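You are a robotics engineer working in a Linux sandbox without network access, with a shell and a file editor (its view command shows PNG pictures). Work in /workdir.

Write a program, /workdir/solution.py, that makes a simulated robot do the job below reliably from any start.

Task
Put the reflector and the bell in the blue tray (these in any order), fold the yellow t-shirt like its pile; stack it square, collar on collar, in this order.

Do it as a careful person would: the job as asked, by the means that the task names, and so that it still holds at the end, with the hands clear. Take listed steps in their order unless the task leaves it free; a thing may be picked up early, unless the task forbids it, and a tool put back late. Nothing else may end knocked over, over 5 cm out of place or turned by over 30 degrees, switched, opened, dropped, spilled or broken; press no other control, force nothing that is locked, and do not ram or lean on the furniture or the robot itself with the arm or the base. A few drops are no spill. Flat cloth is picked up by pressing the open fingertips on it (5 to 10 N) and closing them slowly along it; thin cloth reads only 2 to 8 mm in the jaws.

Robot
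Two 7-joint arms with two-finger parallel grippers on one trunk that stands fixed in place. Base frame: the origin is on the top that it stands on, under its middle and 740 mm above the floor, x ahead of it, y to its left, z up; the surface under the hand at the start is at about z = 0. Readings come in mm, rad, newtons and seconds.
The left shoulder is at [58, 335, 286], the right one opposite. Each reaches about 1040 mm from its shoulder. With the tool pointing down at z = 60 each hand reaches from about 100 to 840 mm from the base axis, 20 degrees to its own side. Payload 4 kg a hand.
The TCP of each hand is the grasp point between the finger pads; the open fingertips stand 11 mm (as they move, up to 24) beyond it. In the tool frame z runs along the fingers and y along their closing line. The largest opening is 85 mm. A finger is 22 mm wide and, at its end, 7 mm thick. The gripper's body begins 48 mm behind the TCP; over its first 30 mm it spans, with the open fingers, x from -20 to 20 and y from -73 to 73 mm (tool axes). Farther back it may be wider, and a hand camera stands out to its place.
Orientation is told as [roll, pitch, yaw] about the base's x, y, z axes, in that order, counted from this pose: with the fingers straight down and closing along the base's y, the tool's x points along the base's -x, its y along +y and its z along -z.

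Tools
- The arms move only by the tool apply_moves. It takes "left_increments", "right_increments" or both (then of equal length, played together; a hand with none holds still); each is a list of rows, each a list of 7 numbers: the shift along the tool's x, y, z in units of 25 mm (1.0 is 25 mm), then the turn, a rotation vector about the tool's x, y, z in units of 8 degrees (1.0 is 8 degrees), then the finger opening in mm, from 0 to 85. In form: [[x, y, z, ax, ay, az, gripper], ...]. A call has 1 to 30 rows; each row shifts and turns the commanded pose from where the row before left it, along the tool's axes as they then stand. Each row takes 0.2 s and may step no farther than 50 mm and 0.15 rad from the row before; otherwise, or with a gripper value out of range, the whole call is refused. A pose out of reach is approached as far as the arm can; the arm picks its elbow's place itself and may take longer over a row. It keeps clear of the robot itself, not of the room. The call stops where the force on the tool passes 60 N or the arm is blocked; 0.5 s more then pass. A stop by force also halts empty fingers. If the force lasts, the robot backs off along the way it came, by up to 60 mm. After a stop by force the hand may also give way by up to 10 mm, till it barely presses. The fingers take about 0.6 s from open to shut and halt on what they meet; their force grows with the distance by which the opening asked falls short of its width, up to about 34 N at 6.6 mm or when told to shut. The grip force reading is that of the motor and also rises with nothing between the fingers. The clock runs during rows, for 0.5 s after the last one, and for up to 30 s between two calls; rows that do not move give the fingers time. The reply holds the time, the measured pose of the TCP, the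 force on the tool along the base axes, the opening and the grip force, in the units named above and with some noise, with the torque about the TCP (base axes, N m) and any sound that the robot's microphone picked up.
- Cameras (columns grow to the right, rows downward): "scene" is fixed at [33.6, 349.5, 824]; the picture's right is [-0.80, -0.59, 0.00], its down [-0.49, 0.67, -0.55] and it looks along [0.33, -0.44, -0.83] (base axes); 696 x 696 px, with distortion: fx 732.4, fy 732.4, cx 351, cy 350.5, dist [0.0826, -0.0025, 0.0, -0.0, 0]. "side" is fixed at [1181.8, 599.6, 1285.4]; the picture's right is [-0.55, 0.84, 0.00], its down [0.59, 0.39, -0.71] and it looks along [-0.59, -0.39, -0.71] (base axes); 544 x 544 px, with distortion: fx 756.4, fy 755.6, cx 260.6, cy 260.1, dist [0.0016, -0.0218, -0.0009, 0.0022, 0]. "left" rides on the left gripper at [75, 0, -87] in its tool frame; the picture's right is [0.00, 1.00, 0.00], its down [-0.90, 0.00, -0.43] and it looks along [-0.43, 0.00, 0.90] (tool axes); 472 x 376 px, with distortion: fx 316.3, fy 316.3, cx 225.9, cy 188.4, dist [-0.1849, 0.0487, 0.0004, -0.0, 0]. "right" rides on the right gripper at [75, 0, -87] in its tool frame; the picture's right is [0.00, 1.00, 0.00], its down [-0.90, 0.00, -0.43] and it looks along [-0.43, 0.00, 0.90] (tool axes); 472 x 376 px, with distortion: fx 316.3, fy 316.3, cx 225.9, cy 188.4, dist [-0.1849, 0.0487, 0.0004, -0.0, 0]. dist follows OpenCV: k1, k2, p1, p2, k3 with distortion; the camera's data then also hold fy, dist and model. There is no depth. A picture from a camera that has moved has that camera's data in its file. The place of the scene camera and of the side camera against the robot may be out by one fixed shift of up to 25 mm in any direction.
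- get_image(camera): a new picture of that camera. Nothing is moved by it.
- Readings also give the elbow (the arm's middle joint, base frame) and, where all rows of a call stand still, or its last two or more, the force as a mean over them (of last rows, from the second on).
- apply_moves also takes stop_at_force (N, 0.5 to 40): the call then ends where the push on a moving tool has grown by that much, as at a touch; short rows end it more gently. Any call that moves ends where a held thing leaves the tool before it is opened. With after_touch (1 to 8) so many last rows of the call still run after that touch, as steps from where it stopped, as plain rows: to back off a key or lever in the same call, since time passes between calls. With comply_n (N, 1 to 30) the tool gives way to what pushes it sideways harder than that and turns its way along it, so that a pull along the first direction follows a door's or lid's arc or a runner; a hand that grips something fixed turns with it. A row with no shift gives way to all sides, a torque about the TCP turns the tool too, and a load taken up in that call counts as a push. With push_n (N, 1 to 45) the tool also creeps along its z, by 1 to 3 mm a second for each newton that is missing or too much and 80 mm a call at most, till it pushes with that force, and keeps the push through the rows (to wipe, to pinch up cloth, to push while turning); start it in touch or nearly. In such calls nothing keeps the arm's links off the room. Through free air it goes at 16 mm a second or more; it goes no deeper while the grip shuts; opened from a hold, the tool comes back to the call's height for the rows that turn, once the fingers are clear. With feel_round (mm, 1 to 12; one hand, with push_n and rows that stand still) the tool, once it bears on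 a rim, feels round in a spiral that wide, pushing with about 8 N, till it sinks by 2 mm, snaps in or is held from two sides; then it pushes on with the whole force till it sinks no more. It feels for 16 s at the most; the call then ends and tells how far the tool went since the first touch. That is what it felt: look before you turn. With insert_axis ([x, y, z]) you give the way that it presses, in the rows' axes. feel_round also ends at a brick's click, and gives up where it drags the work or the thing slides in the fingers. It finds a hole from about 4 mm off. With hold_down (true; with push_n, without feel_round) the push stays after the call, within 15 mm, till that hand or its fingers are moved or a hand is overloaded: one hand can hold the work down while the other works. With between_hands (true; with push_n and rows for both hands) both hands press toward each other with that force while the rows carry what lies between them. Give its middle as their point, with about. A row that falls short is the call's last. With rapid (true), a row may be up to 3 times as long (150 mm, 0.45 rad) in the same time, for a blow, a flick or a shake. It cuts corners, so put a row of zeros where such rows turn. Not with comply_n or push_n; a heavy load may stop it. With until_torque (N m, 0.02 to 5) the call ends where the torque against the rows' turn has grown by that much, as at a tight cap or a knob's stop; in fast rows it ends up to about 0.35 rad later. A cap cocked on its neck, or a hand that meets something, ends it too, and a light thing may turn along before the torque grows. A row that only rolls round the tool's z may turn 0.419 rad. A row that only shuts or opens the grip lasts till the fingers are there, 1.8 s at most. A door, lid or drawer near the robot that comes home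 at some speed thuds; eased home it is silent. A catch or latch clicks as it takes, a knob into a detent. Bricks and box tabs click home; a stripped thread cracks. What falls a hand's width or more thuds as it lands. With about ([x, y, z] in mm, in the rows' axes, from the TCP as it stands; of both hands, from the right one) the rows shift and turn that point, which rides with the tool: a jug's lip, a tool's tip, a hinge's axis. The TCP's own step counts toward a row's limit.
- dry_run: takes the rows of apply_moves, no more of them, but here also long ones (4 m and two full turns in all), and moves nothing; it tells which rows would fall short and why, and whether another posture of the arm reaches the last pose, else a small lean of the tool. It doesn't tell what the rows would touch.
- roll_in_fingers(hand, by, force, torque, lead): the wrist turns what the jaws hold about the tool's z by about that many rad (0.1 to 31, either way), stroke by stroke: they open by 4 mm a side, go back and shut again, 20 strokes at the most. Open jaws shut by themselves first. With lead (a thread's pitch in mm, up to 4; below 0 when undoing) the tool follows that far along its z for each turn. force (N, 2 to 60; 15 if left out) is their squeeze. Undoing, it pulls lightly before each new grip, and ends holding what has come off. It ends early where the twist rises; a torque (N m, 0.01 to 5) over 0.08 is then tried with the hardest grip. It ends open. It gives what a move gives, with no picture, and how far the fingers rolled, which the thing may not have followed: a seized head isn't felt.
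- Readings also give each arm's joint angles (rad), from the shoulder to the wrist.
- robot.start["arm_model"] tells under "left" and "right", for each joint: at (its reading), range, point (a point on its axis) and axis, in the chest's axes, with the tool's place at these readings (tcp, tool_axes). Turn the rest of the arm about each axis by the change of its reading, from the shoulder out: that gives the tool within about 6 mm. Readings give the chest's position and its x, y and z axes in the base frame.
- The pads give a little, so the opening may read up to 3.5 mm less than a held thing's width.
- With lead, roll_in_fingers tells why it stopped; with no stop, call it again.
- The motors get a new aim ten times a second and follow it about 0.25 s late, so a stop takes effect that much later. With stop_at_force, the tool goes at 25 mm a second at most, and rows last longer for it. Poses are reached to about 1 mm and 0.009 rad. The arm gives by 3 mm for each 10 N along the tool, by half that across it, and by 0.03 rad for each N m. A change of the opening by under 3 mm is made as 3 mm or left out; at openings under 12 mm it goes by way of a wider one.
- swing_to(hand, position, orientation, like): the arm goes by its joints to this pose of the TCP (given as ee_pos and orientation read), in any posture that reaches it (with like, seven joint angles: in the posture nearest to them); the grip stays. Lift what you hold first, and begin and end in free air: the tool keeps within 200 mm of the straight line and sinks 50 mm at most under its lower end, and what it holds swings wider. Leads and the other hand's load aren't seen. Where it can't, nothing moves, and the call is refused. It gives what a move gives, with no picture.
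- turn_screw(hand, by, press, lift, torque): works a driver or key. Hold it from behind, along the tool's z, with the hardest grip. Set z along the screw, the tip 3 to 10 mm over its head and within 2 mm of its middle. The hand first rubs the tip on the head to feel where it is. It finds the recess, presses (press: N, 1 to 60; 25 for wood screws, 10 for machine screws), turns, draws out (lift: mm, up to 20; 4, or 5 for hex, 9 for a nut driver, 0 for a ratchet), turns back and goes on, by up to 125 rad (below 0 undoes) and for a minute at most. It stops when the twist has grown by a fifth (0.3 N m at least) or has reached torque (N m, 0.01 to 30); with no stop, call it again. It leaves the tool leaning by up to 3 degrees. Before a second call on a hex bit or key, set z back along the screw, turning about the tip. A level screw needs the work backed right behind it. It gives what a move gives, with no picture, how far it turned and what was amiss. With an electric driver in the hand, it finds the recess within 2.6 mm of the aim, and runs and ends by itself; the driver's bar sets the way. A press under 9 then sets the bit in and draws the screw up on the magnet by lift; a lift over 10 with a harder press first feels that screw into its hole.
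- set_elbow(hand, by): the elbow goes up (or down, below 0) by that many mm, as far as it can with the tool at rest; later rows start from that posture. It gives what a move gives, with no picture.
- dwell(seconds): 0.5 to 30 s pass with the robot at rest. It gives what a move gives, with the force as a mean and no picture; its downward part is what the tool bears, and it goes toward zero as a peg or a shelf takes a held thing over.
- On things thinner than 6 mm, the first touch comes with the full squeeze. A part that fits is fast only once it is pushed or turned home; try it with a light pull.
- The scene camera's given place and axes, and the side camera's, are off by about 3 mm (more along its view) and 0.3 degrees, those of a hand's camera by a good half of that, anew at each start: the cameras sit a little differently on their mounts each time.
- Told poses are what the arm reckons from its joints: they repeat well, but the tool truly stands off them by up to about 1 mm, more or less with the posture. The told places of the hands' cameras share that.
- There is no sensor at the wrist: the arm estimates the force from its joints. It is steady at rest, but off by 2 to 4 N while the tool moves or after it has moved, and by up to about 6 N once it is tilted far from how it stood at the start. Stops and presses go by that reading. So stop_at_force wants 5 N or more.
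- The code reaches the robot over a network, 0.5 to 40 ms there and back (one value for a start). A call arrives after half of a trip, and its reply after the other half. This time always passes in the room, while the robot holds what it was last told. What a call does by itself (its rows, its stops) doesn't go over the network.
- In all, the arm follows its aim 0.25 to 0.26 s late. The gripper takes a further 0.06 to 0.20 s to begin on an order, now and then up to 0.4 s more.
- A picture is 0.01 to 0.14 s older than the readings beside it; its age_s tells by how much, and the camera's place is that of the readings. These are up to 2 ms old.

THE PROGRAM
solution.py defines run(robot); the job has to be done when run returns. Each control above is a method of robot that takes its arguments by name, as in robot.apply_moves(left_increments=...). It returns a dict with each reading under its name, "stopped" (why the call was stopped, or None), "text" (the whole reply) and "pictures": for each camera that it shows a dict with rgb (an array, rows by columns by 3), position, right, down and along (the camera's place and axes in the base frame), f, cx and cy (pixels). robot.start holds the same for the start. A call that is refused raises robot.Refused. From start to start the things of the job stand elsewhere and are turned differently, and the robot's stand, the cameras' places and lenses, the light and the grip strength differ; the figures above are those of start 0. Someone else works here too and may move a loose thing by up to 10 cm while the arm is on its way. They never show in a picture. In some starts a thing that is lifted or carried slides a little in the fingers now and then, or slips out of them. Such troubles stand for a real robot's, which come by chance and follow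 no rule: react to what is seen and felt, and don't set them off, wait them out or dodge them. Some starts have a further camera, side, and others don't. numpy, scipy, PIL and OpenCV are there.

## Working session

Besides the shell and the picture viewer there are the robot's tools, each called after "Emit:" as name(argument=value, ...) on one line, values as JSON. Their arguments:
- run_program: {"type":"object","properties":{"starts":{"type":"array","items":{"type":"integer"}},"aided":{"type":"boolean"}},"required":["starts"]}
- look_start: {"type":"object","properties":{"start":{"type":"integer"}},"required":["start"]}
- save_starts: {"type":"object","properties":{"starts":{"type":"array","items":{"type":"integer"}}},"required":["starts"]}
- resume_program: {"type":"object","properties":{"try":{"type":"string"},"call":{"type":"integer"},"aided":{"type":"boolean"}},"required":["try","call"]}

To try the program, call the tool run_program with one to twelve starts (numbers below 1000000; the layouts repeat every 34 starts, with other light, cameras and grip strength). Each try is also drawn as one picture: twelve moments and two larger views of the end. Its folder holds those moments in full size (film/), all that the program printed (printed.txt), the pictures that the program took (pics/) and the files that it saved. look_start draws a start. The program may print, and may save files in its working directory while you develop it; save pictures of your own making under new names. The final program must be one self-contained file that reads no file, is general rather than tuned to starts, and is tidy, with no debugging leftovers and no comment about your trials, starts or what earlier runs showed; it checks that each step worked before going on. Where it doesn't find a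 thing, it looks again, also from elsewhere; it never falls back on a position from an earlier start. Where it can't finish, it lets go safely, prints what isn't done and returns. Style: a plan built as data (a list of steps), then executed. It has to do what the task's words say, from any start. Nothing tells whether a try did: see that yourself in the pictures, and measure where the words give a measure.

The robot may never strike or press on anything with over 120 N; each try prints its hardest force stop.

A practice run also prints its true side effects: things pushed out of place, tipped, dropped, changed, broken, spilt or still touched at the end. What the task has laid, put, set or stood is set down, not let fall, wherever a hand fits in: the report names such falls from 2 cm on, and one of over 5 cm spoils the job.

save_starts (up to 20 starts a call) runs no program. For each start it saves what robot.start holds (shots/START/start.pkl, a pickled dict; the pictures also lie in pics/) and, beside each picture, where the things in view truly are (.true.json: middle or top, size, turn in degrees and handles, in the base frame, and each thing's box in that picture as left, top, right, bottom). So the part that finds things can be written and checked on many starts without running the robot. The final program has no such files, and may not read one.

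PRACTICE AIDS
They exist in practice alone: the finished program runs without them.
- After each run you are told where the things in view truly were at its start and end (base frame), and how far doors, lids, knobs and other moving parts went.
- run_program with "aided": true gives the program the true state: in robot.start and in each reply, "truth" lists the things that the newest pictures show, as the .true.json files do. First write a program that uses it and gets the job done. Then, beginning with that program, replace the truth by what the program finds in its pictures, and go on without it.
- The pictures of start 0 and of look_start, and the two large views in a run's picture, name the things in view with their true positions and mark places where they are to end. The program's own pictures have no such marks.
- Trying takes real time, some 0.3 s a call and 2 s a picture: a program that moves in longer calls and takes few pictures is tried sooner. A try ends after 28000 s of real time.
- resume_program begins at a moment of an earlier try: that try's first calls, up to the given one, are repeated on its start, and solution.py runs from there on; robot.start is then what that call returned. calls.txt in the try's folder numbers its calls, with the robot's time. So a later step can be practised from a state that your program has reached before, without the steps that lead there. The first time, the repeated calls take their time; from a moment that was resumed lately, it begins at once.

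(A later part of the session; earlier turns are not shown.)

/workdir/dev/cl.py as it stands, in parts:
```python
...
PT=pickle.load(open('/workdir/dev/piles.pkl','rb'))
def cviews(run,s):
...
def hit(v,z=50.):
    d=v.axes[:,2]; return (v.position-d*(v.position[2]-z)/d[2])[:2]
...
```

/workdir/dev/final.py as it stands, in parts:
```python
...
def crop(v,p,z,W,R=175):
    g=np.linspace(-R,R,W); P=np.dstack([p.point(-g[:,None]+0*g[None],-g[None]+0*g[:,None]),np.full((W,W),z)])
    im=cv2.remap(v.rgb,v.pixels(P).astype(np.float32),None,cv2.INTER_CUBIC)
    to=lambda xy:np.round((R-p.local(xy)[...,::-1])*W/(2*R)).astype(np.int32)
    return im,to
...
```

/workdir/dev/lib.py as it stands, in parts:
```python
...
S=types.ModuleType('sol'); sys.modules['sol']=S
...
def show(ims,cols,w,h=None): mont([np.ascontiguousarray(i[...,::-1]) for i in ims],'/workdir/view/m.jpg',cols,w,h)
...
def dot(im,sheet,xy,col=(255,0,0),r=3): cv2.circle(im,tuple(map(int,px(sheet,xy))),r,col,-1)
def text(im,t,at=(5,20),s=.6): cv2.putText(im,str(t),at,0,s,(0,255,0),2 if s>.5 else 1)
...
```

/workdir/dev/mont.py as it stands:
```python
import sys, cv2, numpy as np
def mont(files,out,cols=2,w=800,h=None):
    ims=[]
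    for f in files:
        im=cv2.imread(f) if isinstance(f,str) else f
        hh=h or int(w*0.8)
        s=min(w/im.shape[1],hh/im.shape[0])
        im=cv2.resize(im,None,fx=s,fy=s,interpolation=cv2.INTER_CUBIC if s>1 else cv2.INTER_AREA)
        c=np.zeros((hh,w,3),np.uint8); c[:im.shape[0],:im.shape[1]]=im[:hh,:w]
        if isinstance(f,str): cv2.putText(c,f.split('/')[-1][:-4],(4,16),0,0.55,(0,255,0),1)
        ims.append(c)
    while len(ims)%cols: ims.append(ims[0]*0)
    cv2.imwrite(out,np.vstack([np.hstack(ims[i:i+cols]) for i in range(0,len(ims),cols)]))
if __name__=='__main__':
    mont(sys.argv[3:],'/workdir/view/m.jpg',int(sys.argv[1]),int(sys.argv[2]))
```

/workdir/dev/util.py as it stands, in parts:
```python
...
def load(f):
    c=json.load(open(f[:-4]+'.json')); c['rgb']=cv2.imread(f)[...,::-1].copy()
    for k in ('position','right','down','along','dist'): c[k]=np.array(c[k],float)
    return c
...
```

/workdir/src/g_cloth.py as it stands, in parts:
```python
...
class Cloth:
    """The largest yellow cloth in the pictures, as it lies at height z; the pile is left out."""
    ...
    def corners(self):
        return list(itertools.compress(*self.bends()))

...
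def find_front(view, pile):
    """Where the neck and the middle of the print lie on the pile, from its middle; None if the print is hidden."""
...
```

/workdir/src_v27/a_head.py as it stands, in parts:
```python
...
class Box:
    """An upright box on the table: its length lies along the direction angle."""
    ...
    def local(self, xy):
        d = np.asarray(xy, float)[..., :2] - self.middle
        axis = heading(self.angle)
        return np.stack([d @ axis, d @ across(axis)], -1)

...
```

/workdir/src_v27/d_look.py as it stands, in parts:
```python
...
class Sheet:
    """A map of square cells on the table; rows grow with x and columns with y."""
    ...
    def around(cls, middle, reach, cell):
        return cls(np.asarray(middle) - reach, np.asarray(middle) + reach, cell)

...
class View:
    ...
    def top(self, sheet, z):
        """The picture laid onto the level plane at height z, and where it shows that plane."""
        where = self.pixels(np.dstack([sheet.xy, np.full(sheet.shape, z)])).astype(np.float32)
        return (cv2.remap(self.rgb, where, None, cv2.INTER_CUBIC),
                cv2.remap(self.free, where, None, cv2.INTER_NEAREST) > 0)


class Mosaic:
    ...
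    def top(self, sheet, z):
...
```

View /workdir/view/m.jpg

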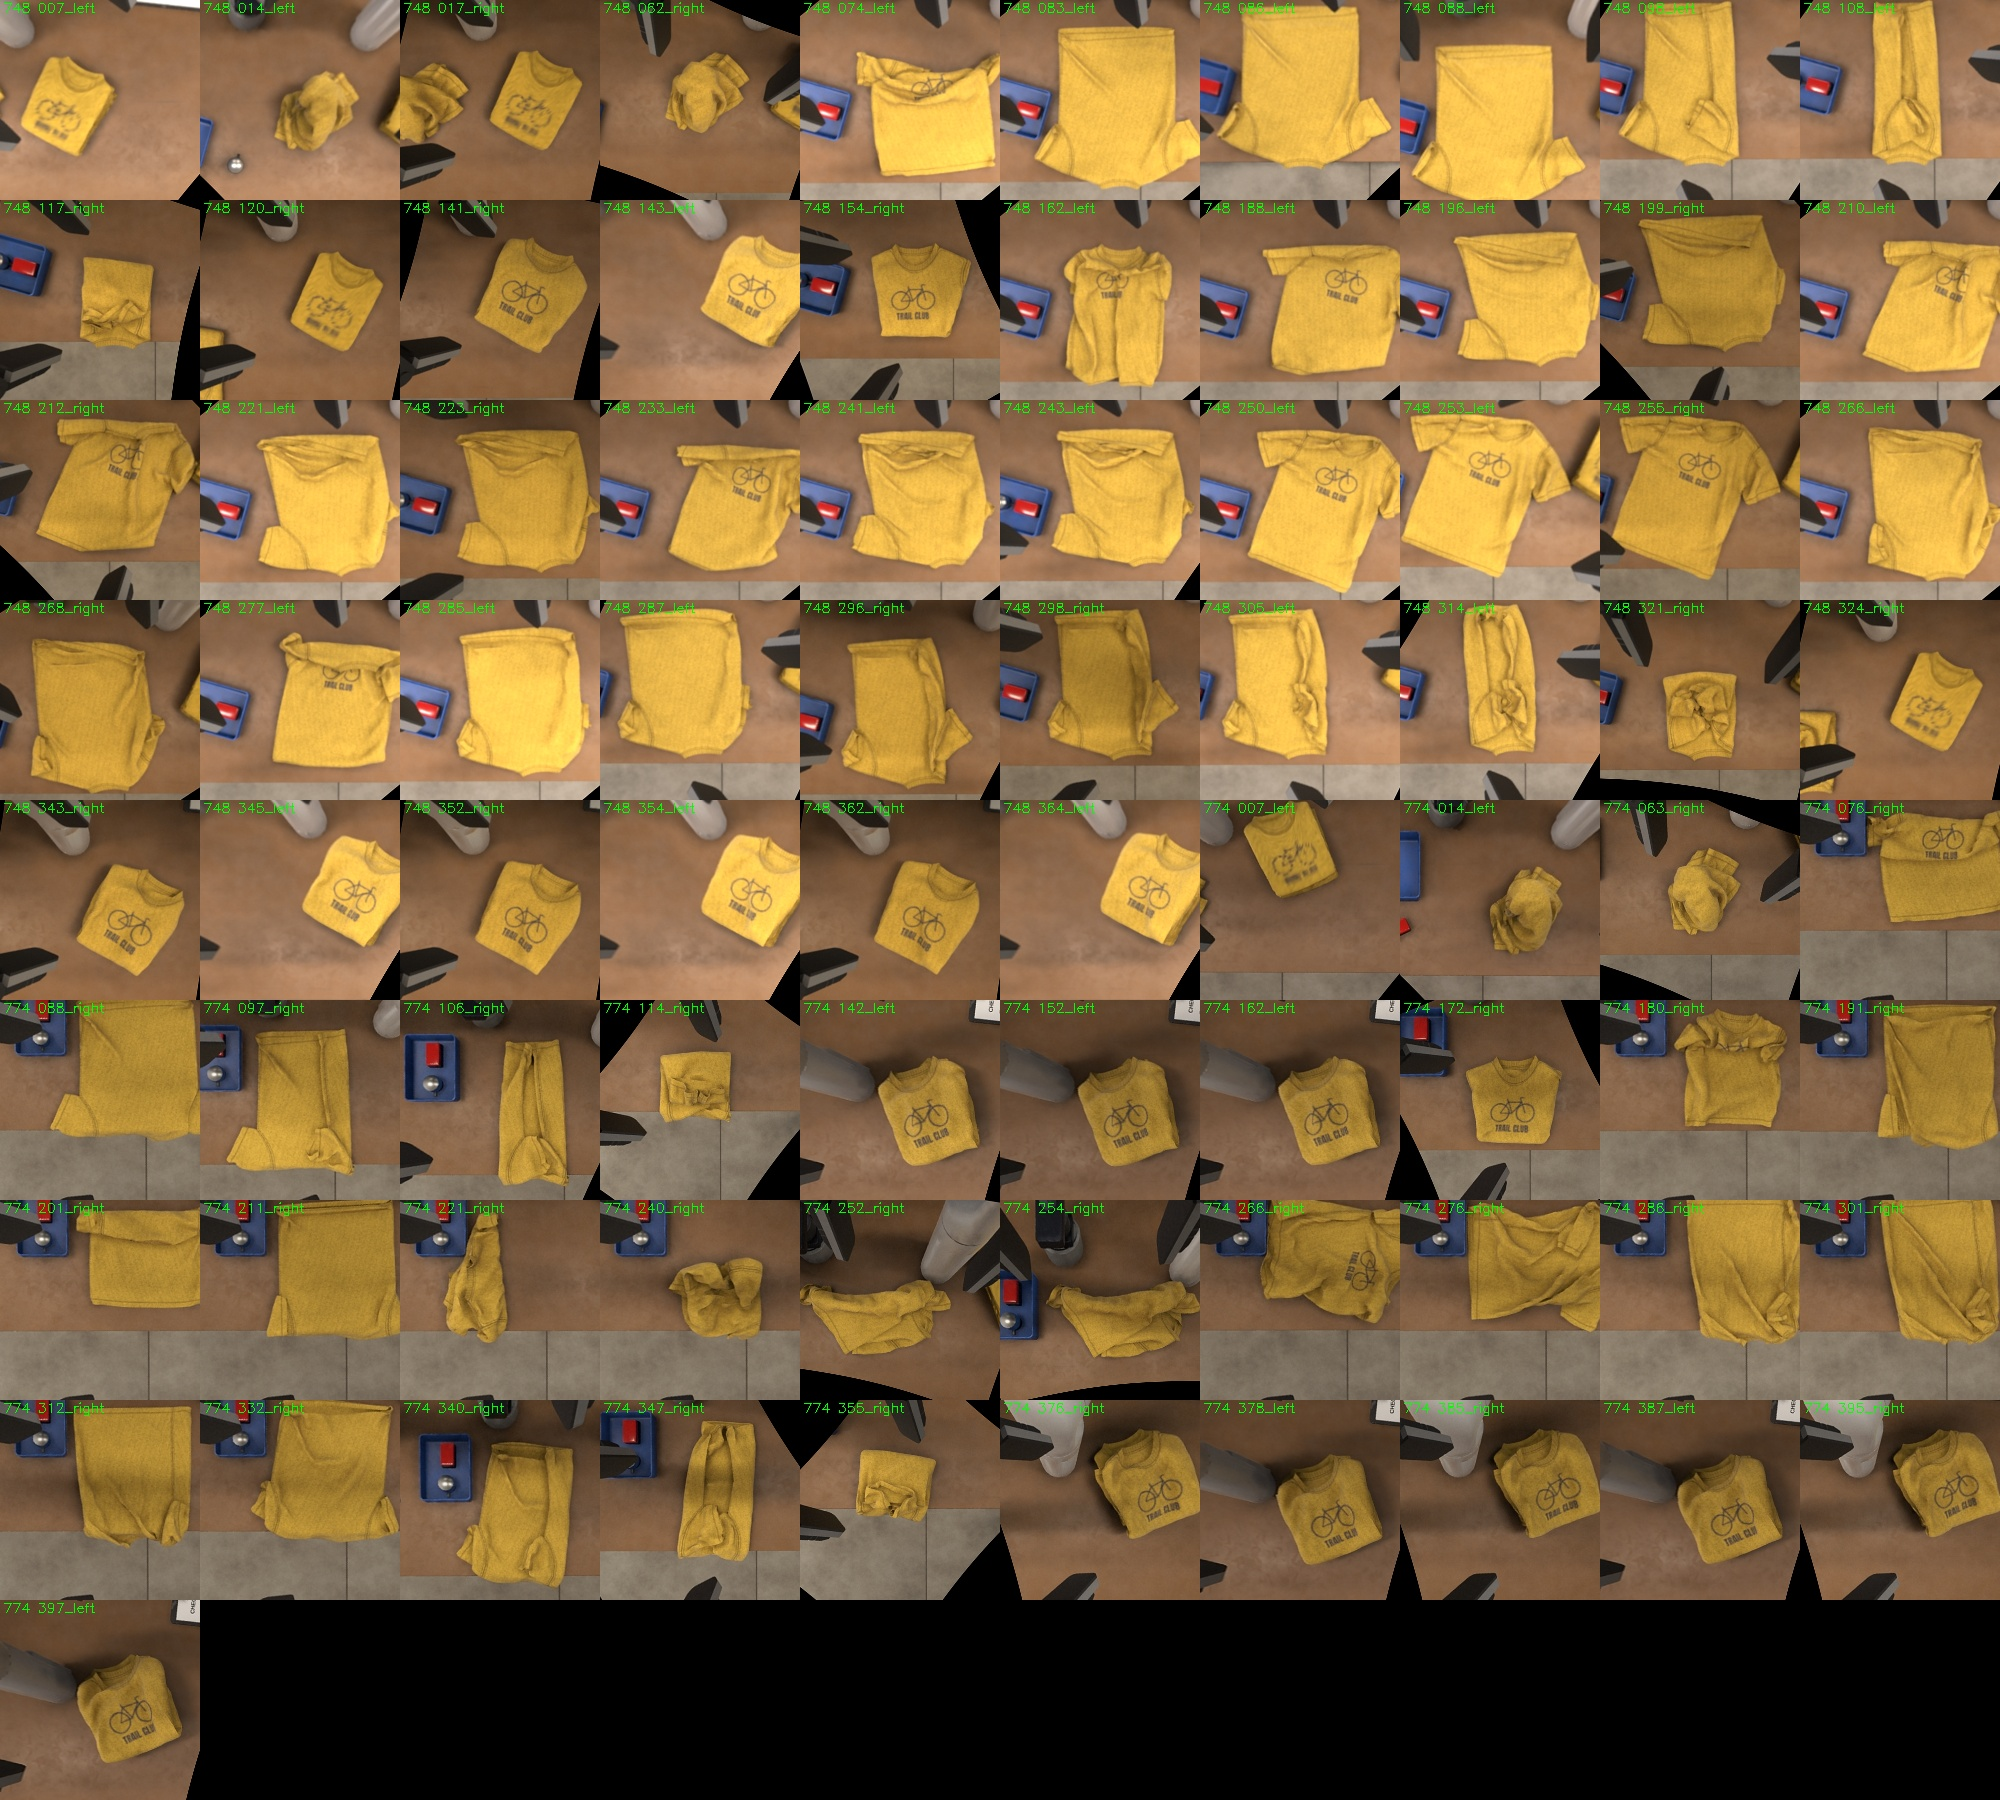

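```bash
cd /workdir/dev; cat > cl3.py <<'E'
from cl import *
W=330; ims=[]
def measure(vs,p):
    half=np.array([114.5,94.5]); fr=[f for f in (S.find_front(v,p) for v in vs) if f]
    o=[p.local(S.Cloth([v],p.middle,42.).edge) for v in vs]; j=[]; b=[]
    for ax in (0,1):
        for sg in (1,-1):
            n=np.argmin([abs(sg*p.local(v.position)[ax]-half[ax]) for v in vs]); e=o[n]; j.append((sg*e[:,ax]).max()-half[ax])
            b.append(np.median(sg*e[(sg*e[:,ax]>0)&(abs(e[:,1-ax])<.7*half[1-ax]),ax])-half[ax])
    return (np.mean(fr,0)-[(104,0),(104-146,0)]).round().tolist(),np.round(j),np.round(b)
for s,names in ((748,(141,143)),(748,(362,364)),(774,(140,142)),(774,(160,162)),(774,(395,397)),(755,(136,139))):
    V=cviews('029',s); T=PT[s%34]; p=S.Box(np.array(T['centre'][:2]),np.radians(T['yaw']+90),229.,189.,42.)
    near=[v for v in V if np.linalg.norm(hit(v)-p.middle)<190 and int(v.name.split('_')[0])<=names[1]][-2:]
    print(s,[v.name for v in near],*measure(near,p))
    for v in near:
        im,to=crop(v,p,55.,W,165); cv2.polylines(im,[to(p.corners())],True,(0,255,0),1); text(im,f"{s} {v.name}",s=.5); ims.append(im)
show(ims,6,W,W)
# the bare pile, for the measure's own bias
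for s in range(748,759):
    V=cviews('029',s); T=PT[s%34]; p=S.Box(np.array(T['centre'][:2]),np.radians(T['yaw']+90),229.,189.,42.)
    near=[v for v in V if np.linalg.norm(hit(v)-p.middle)<190]
    print(s,'end',*measure(near[-2:],p))
E
OMP_NUM_THREADS=1 python3 cl3.py
```

```text
748 ['141_right', '143_left'] [[13.0, 0.0], [22.0, 6.0]] [15.  7. 14. 33.] [ 4.  4.  5. 16.]
748 ['362_right', '364_left'] [[4.0, -6.0], [13.0, 4.0]] [10.  5. 22. 14.] [ 5.  4. 13.  6.]
774 ['140_right', '142_left'] [[-9.0, 0.0], [-14.0, 6.0]] [-6. 36.  1. 24.] [-13.  28.  -3.  12.]
774 ['160_right', '162_left'] [[-11.0, -6.0], [-7.0, 6.0]] [-7. 34.  1. 25.] [-13.  26.  -3.  12.]
774 ['395_right', '397_left'] [[-7.0, -13.0], [-3.0, -7.0]] [ 6.  9. 11. 23.] [-1.  7.  6. 14.]
755 ['136_left', '139_left'] [[6.0, -4.0], [7.0, 4.0]] [ 6.  9. -2. 15.] [-2.  3. -6.  5.]
748 end [[4.0, -6.0], [13.0, 4.0]] [10.  5. 22. 14.] [ 5.  4. 13.  6.]
749 end [[6.0, 6.0], [6.0, -1.0]] [ 4.  6. -2. 15.] [-5.  3. -6.  7.]
750 end [[13.0, -6.0], [10.0, 3.0]] [10. 12.  4. 14.] [-2.  8. -3.  7.]
751 end [[0.0, 11.0], [3.0, 13.0]] [ 2. 12. 14.  9.] [-6.  7. 12.  2.]
752 end [[12.0, -10.0], [15.0, 9.0]] [ 6.  6.  3. 17.] [-5.  3. -0.  9.]
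753 end [[5.0, 10.0], [10.0, -1.0]] [ 3. 13.  9. 10.] [-8.  9. -0.  3.]
754 end [[1.0, -9.0], [0.0, -8.0]] [ 1.  3. -1.  8.] [-11.   1.  -3.   5.]
755 end [[6.0, -4.0], [7.0, 4.0]] [ 6.  9. -2. 15.] [-2.  3. -6.  5.]
756 end [[17.0, -10.0], [21.0, 3.0]] [20.  2.  6. 17.] [10.  0.  2. 10.]
757 end [[1.0, 11.0], [5.0, 3.0]] [ 1. 11.  8.  7.] [-10.   9.   0.   1.]
758 end [[-5.0, 0.0], [-6.0, 1.0]] [-6. 16.  7. 13.] [-11.   7.   4.   1.]
```

View /workdir/view/m.jpg

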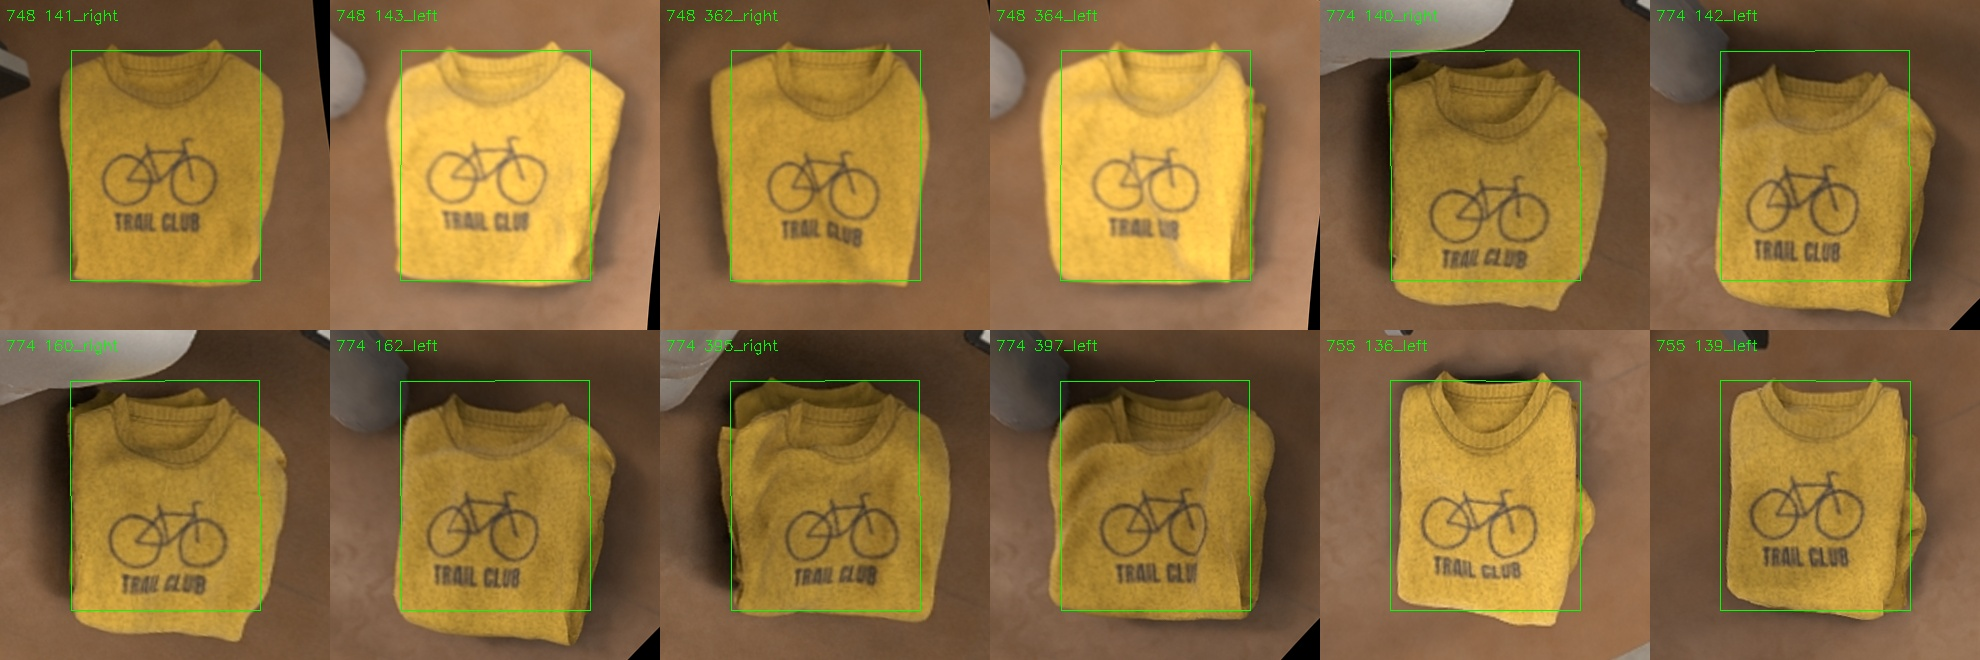

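```bash
cd /workdir/dev; cat > t_sh.py <<'E'
from lib import *
import re
R=pickle.load(open('sw.pkl','rb')); out=[]
for r in R:
    if r['run']<'025' and r['cost']<22: continue
    d=f"/workdir/runs/{r['run']}_start{r['s']}"; st=pickle.load(open(sorted(glob.glob(d+'/state*.pkl'))[-1],'rb')); p=S.Box(**st['things']['pile'])
    end=p.local((r['a'][6:8]+r['b'][6:8])/2)[0]; short=-r['length']/2+20-end
    out.append((round(short),r['run'],r['s'],r['s']%34,round(r['cost']),round(r['length']),[int(x) for x in r['res']]))
for o in sorted(out)[::-1][:24]: print(o)
E
OMP_NUM_THREADS=1 python3 t_sh.py
```

```text
(20, '027', 693, 13, 17, 230, [-13, -8, -4, 0, -11, 25, 12, 20])
(13, '024', 638, 26, 38, 229, [-9, 9, -3, 3, -17, 21, 14, 13])
(13, '023', 604, 26, 26, 212, [-34, 2, -26, -2, -14, 12, 8, 11])
(9, '028', 706, 26, 38, 229, [-2, 26, 4, 7, -11, 30, 20, 16])
(7, '025', 667, 21, 23, 240, [-3, -10, 0, 2, 0, 23, 7, 17])
(3, '025', 668, 22, 11, 222, [26, 44, 29, 34, 14, 7, 33, 2])
(3, '025', 668, 22, 11, 222, [-16, 21, -11, 11, -5, 9, 11, 2])
(2, '025', 671, 25, 6, 218, [-2, -16, 2, -6, -2, 16, 10, 18])
(2, '025', 667, 21, 30, 233, [8, -22, 9, 2, 6, 14, -1, 19])
(2, '025', 662, 16, 9, 222, [-3, 2, 0, 6, -4, 16, 6, 10])
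(2, '025', 662, 16, 9, 209, [-39, 5, -31, -4, -4, 20, 10, 10])
(2, '025', 660, 14, 8, 220, [11, 48, 13, 22, 12, 10, 14, 8])
(2, '025', 658, 12, 3, 218, [-8, 11, -8, 15, -10, 8, 2, 5])
(2, '025', 656, 10, 9, 233, [-20, 8, -17, 5, -8, 14, 1, 9])
(2, '025', 652, 6, 3, 221, [-1, -27, 3, -10, -5, 11, 3, 14])
(2, '025', 649, 3, 8, 227, [-9, -38, 2, -15, -4, 10, -3, 17])
(2, '025', 647, 1, 6, 215, [-6, -6, -6, 4, -6, 16, -3, 11])
(2, '025', 647, 1, 5, 205, [-11, 7, -5, 15, -6, 15, -4, 14])
(1, '028', 720, 6, 2, 218, [0, -2, 1, 0, -4, 5, 8, 8])
(1, '026', 682, 2, 32, 234, [12, 26, 15, 13, 27, 14, 11, 16])
(0, '028', 734, 20, 17, 225, [18, -10, 25, 5, 17, 7, 14, 15])
(0, '028', 713, 33, 13, 232, [16, 1, 13, 4, 16, 10, 5, 14])
(0, '028', 712, 32, 7, 222, [6, 24, 5, 7, 8, 3, 7, 3])
(0, '028', 711, 31, 11, 231, [1, 26, 6, 6, 12, 14, 13, 13])
```

```bash
cd /workdir/dev; cat > cl4.py <<'E'
from cl import *
s=755; V=cviews('029',s); T=PT[s%34]; p=S.Box(np.array(T['centre'][:2]),np.radians(T['yaw']+90),229.,189.,42.)
near=[v for v in V if np.linalg.norm(hit(v)-p.middle)<190]; ims=[]
for v in [near[0]]+near[-2:]:
    print(v.name,'camera',p.local(v.position).round(),v.position[2])
    for z in (30.,42.,50.):
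        e=p.local(S.Cloth([v],p.middle,z).edge); r=e[e[:,1]<-50]
        print('  z',z,[int(-r[abs(r[:,0]-a)<6,1].min()) if (abs(r[:,0]-a)<6).any() else None for a in range(-90,91,15)])
    im,to=crop(v,p,45.,600,150); cv2.polylines(im,[to(p.corners())],True,(0,255,0),1); text(im,f"{s} {v.name}",s=.5); ims.append(im)
show(ims,3,600,600)
E
OMP_NUM_THREADS=1 python3 cl4.py
```

```text
007_left camera [  64. -168.] 573.1
  z 30.0 [92, 92, 92, 93, 93, 95, 98, 99, 100, 101, 102, 102, 92]
  z 42.0 [94, 94, 94, 94, 95, 97, 99, 100, 101, 102, 103, 105, 93]
  z 50.0 [94, 95, 95, 95, 96, 97, 99, 101, 102, 103, 105, 105, 94]
136_left camera [192. -52.] 413.6
  z 30.0 [94, 99, 105, 113, 113, 108, 99, 94, 94, 93, 93, 95, 92]
  z 42.0 [88, 94, 100, 108, 110, 111, 103, 95, 92, 92, 92, 93, 91]
  z 50.0 [83, 92, 97, 104, 109, 110, 103, 94, 91, 91, 92, 92, 92]
139_left camera [-115. -124.] 462.2
  z 30.0 [89, 91, 97, 104, 107, 109, 105, 97, 98, 99, 100, 97, 88]
  z 42.0 [91, 92, 99, 105, 108, 109, 106, 98, 98, 100, 101, 91, 86]
  z 50.0 [91, 93, 98, 107, 110, 110, 103, 98, 100, 101, 101, 92, 85]
```

View /workdir/view/m.jpg

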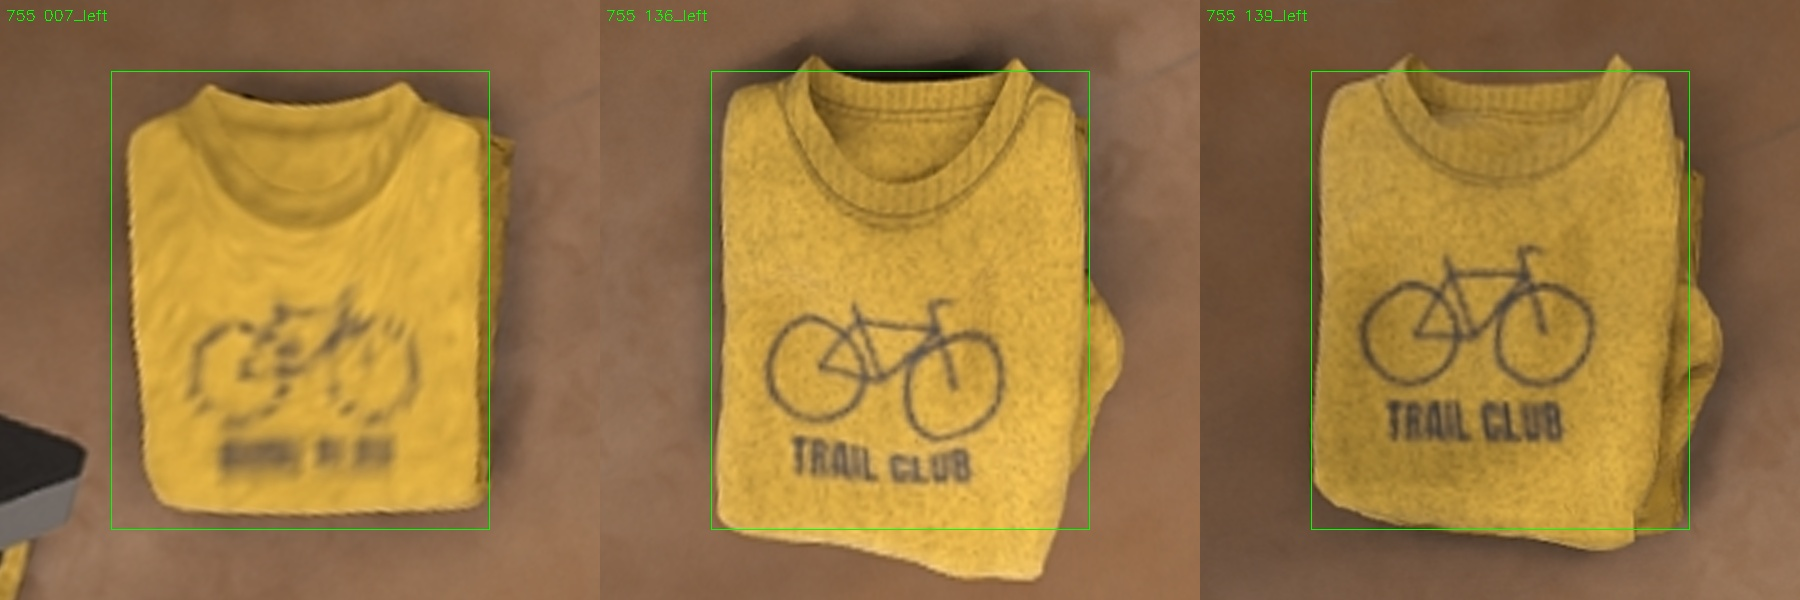

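```bash
cd /workdir/dev; cat > cl5.py <<'E'
from cl import *
V={v.name:v for v in cviews('029',748)}; ims=[]; W=480
for n in '074_left 083_left 162_left 188_left 196_left 210_left 221_left 233_left 253_left 266_left 277_left 285_left'.split():
    v=V[n]; sh=S.Sheet.around([370,160],300,600/W); im=np.ascontiguousarray(v.top(sh,6.)[0]); text(im,n); ims.append(im)
    c=S.Cloth([v],np.array([370,160.]),5.,S.Box(np.array([262,476.]),np.radians(153),229,189,42))
    for k in c.corners(): dot(im,sh,k.place,(0,0,255),3)
show(ims,4,W,W); print(list(V))
E
OMP_NUM_THREADS=1 python3 cl5.py
```

```text
['007_left', '008_right', '011_left', '012_right', '014_left', '017_right', '019_right', '022_right', '026_left', '037_left', '039_left', '041_left', '044_left', '046_left', '057_left', '059_left', '062_right', '074_left', '083_left', '086_left', '088_left', '098_left', '108_left', '117_right', '120_right', '141_right', '143_left', '154_right', '162_left', '178_left', '188_left', '196_left', '199_right', '210_left', '212_right', '221_left', '223_right', '233_left', '241_left', '243_left', '250_left', '253_left', '255_right', '266_left', '268_right', '277_left', '285_left', '287_left', '296_right', '298_right', '305_left', '314_left', '321_right', '324_right', '343_right', '345_left', '352_right', '354_left', '362_right', '364_left', '366_right', '368_right', '370_right', '372_right']
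```

View /workdir/view/m.jpg

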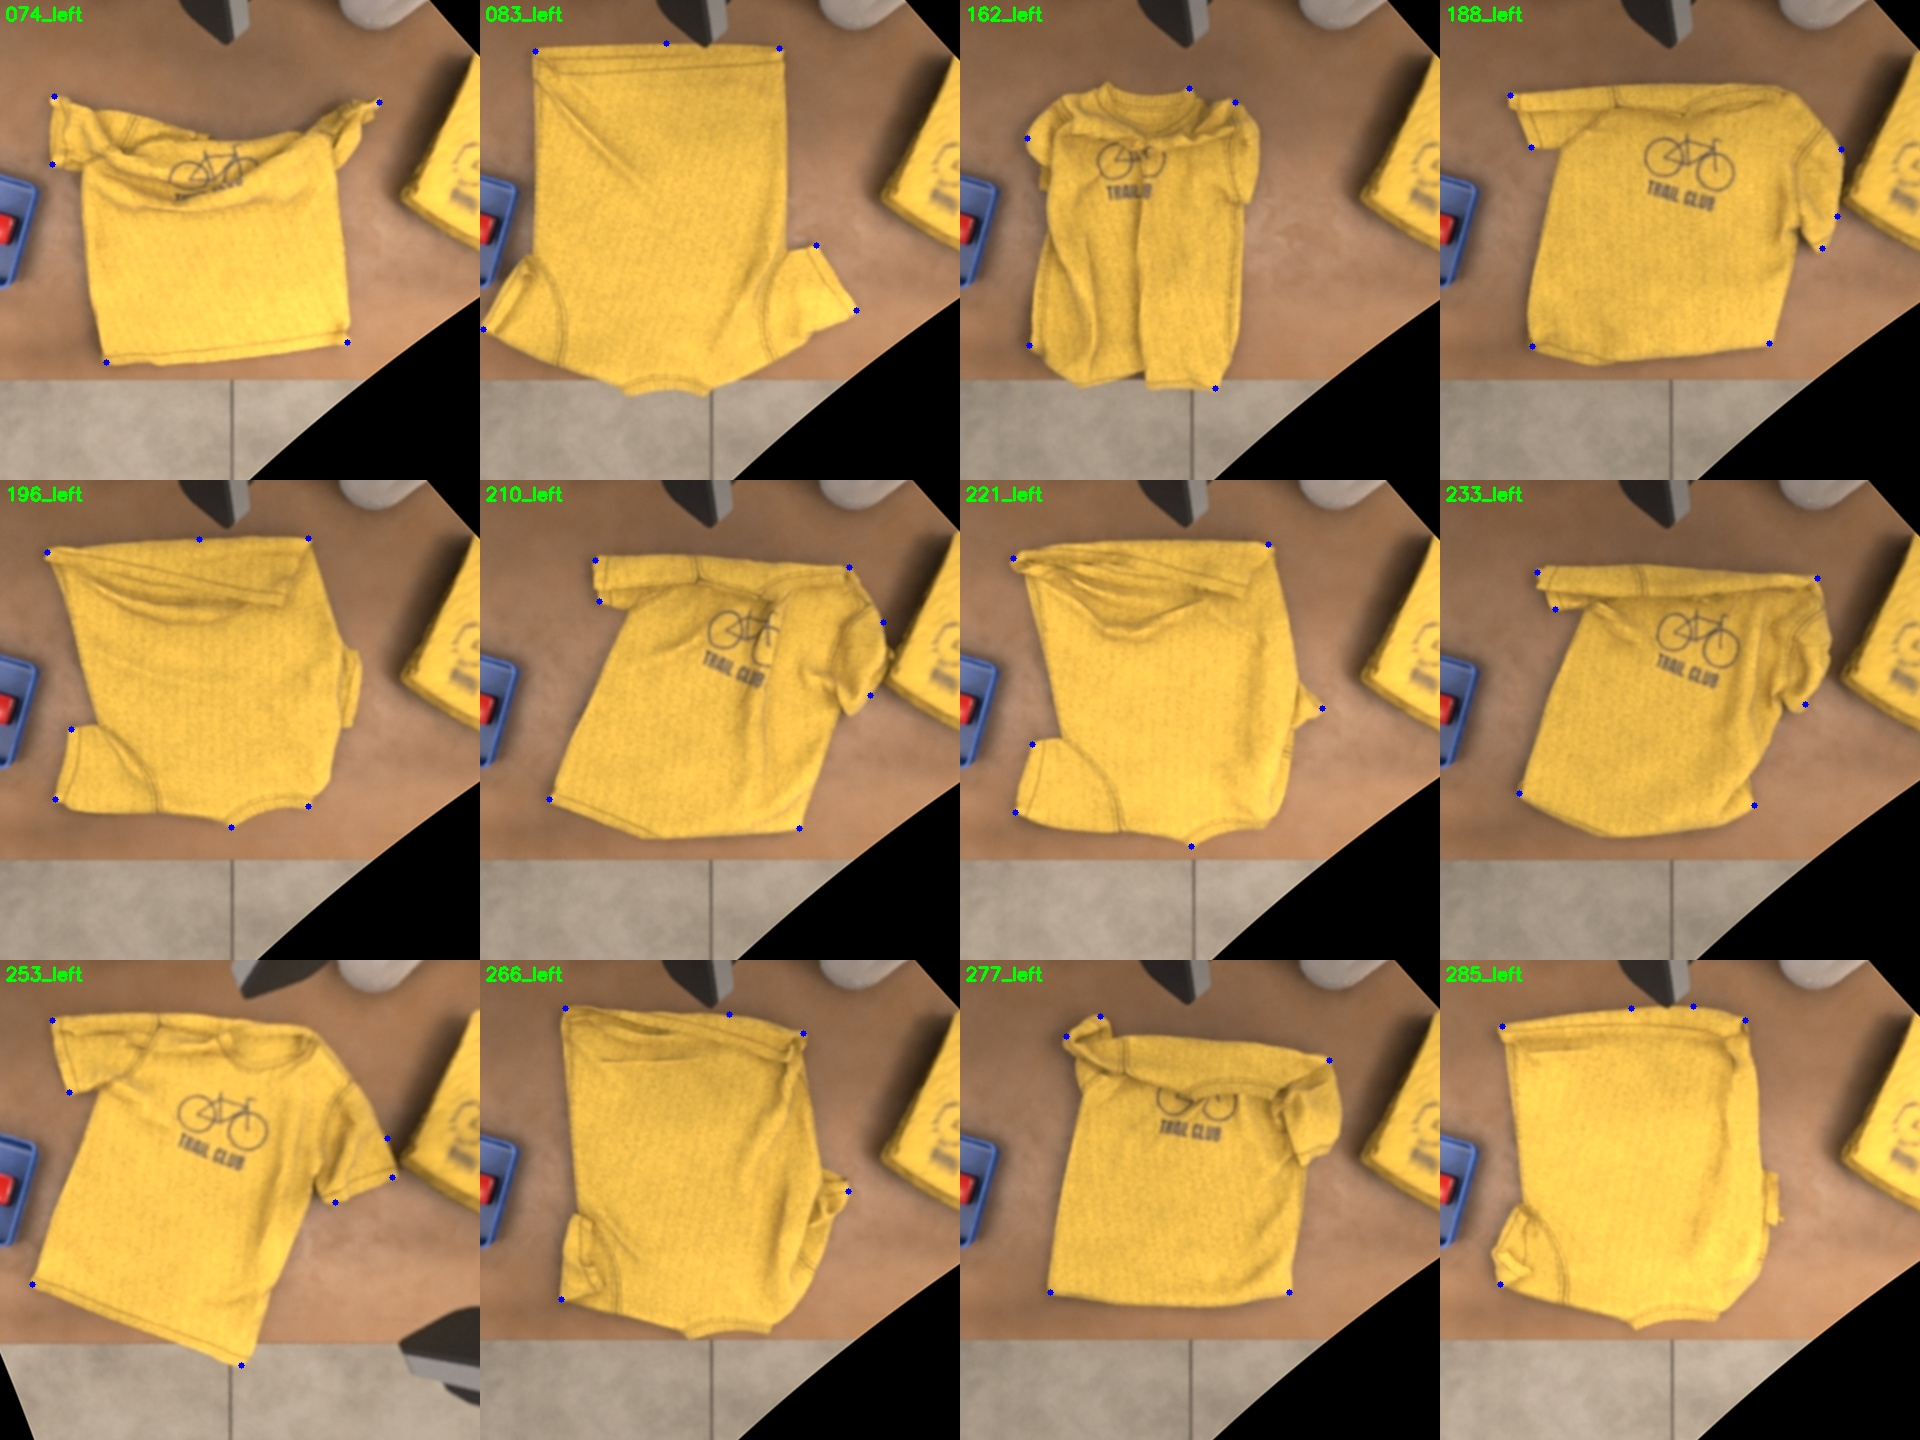

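```bash
cd /workdir; grep -n "MOST_CARRIES" src/*.py; grep -n "short" src/h_fold.py; cmp solution.py dev/clean_029.py && echo same; cat dev/build.sh
```

```text
src/i_steps.py:3:MOST_CARRIES = 40       # after so many moves of the cloth the spreading is given up
src/i_steps.py:281:    while scene.carries < MOST_CARRIES:
src/j_plan.py:52:        elif step.needs_shape and fresh_starts < FRESH_STARTS and scene.carries < MOST_CARRIES - 10:
96:def transfer_tracks(packet, goal, flip, short):
97:    """Lift the packet by its fold, hang it over the goal's collar end, or short of it, and lay it front up.
103:    touch = packet.length / 2 - PACKET_CREEP - short
104:    end = touch - length + min(short, 0)
115:                             drawback=short / 2, opening=PACKET_BITE + SCOOP_START, scoop=heading(packet.angle))
same
#!/bin/bash
# usage: build.sh extra.py [src files glob]
cd /workdir; out=solution.py; : > $out
for f in ${SRC:-src/*.py} "$@"; do cat $f >> $out; printf '\n\n' >> $out; done
python3 - <<'P'
s=open('/workdir/solution.py').read().rstrip()+'\n'; open('/workdir/solution.py','w').write(s); compile(s,'solution.py','exec'); print(len(s.splitlines()),'lines')
P
```

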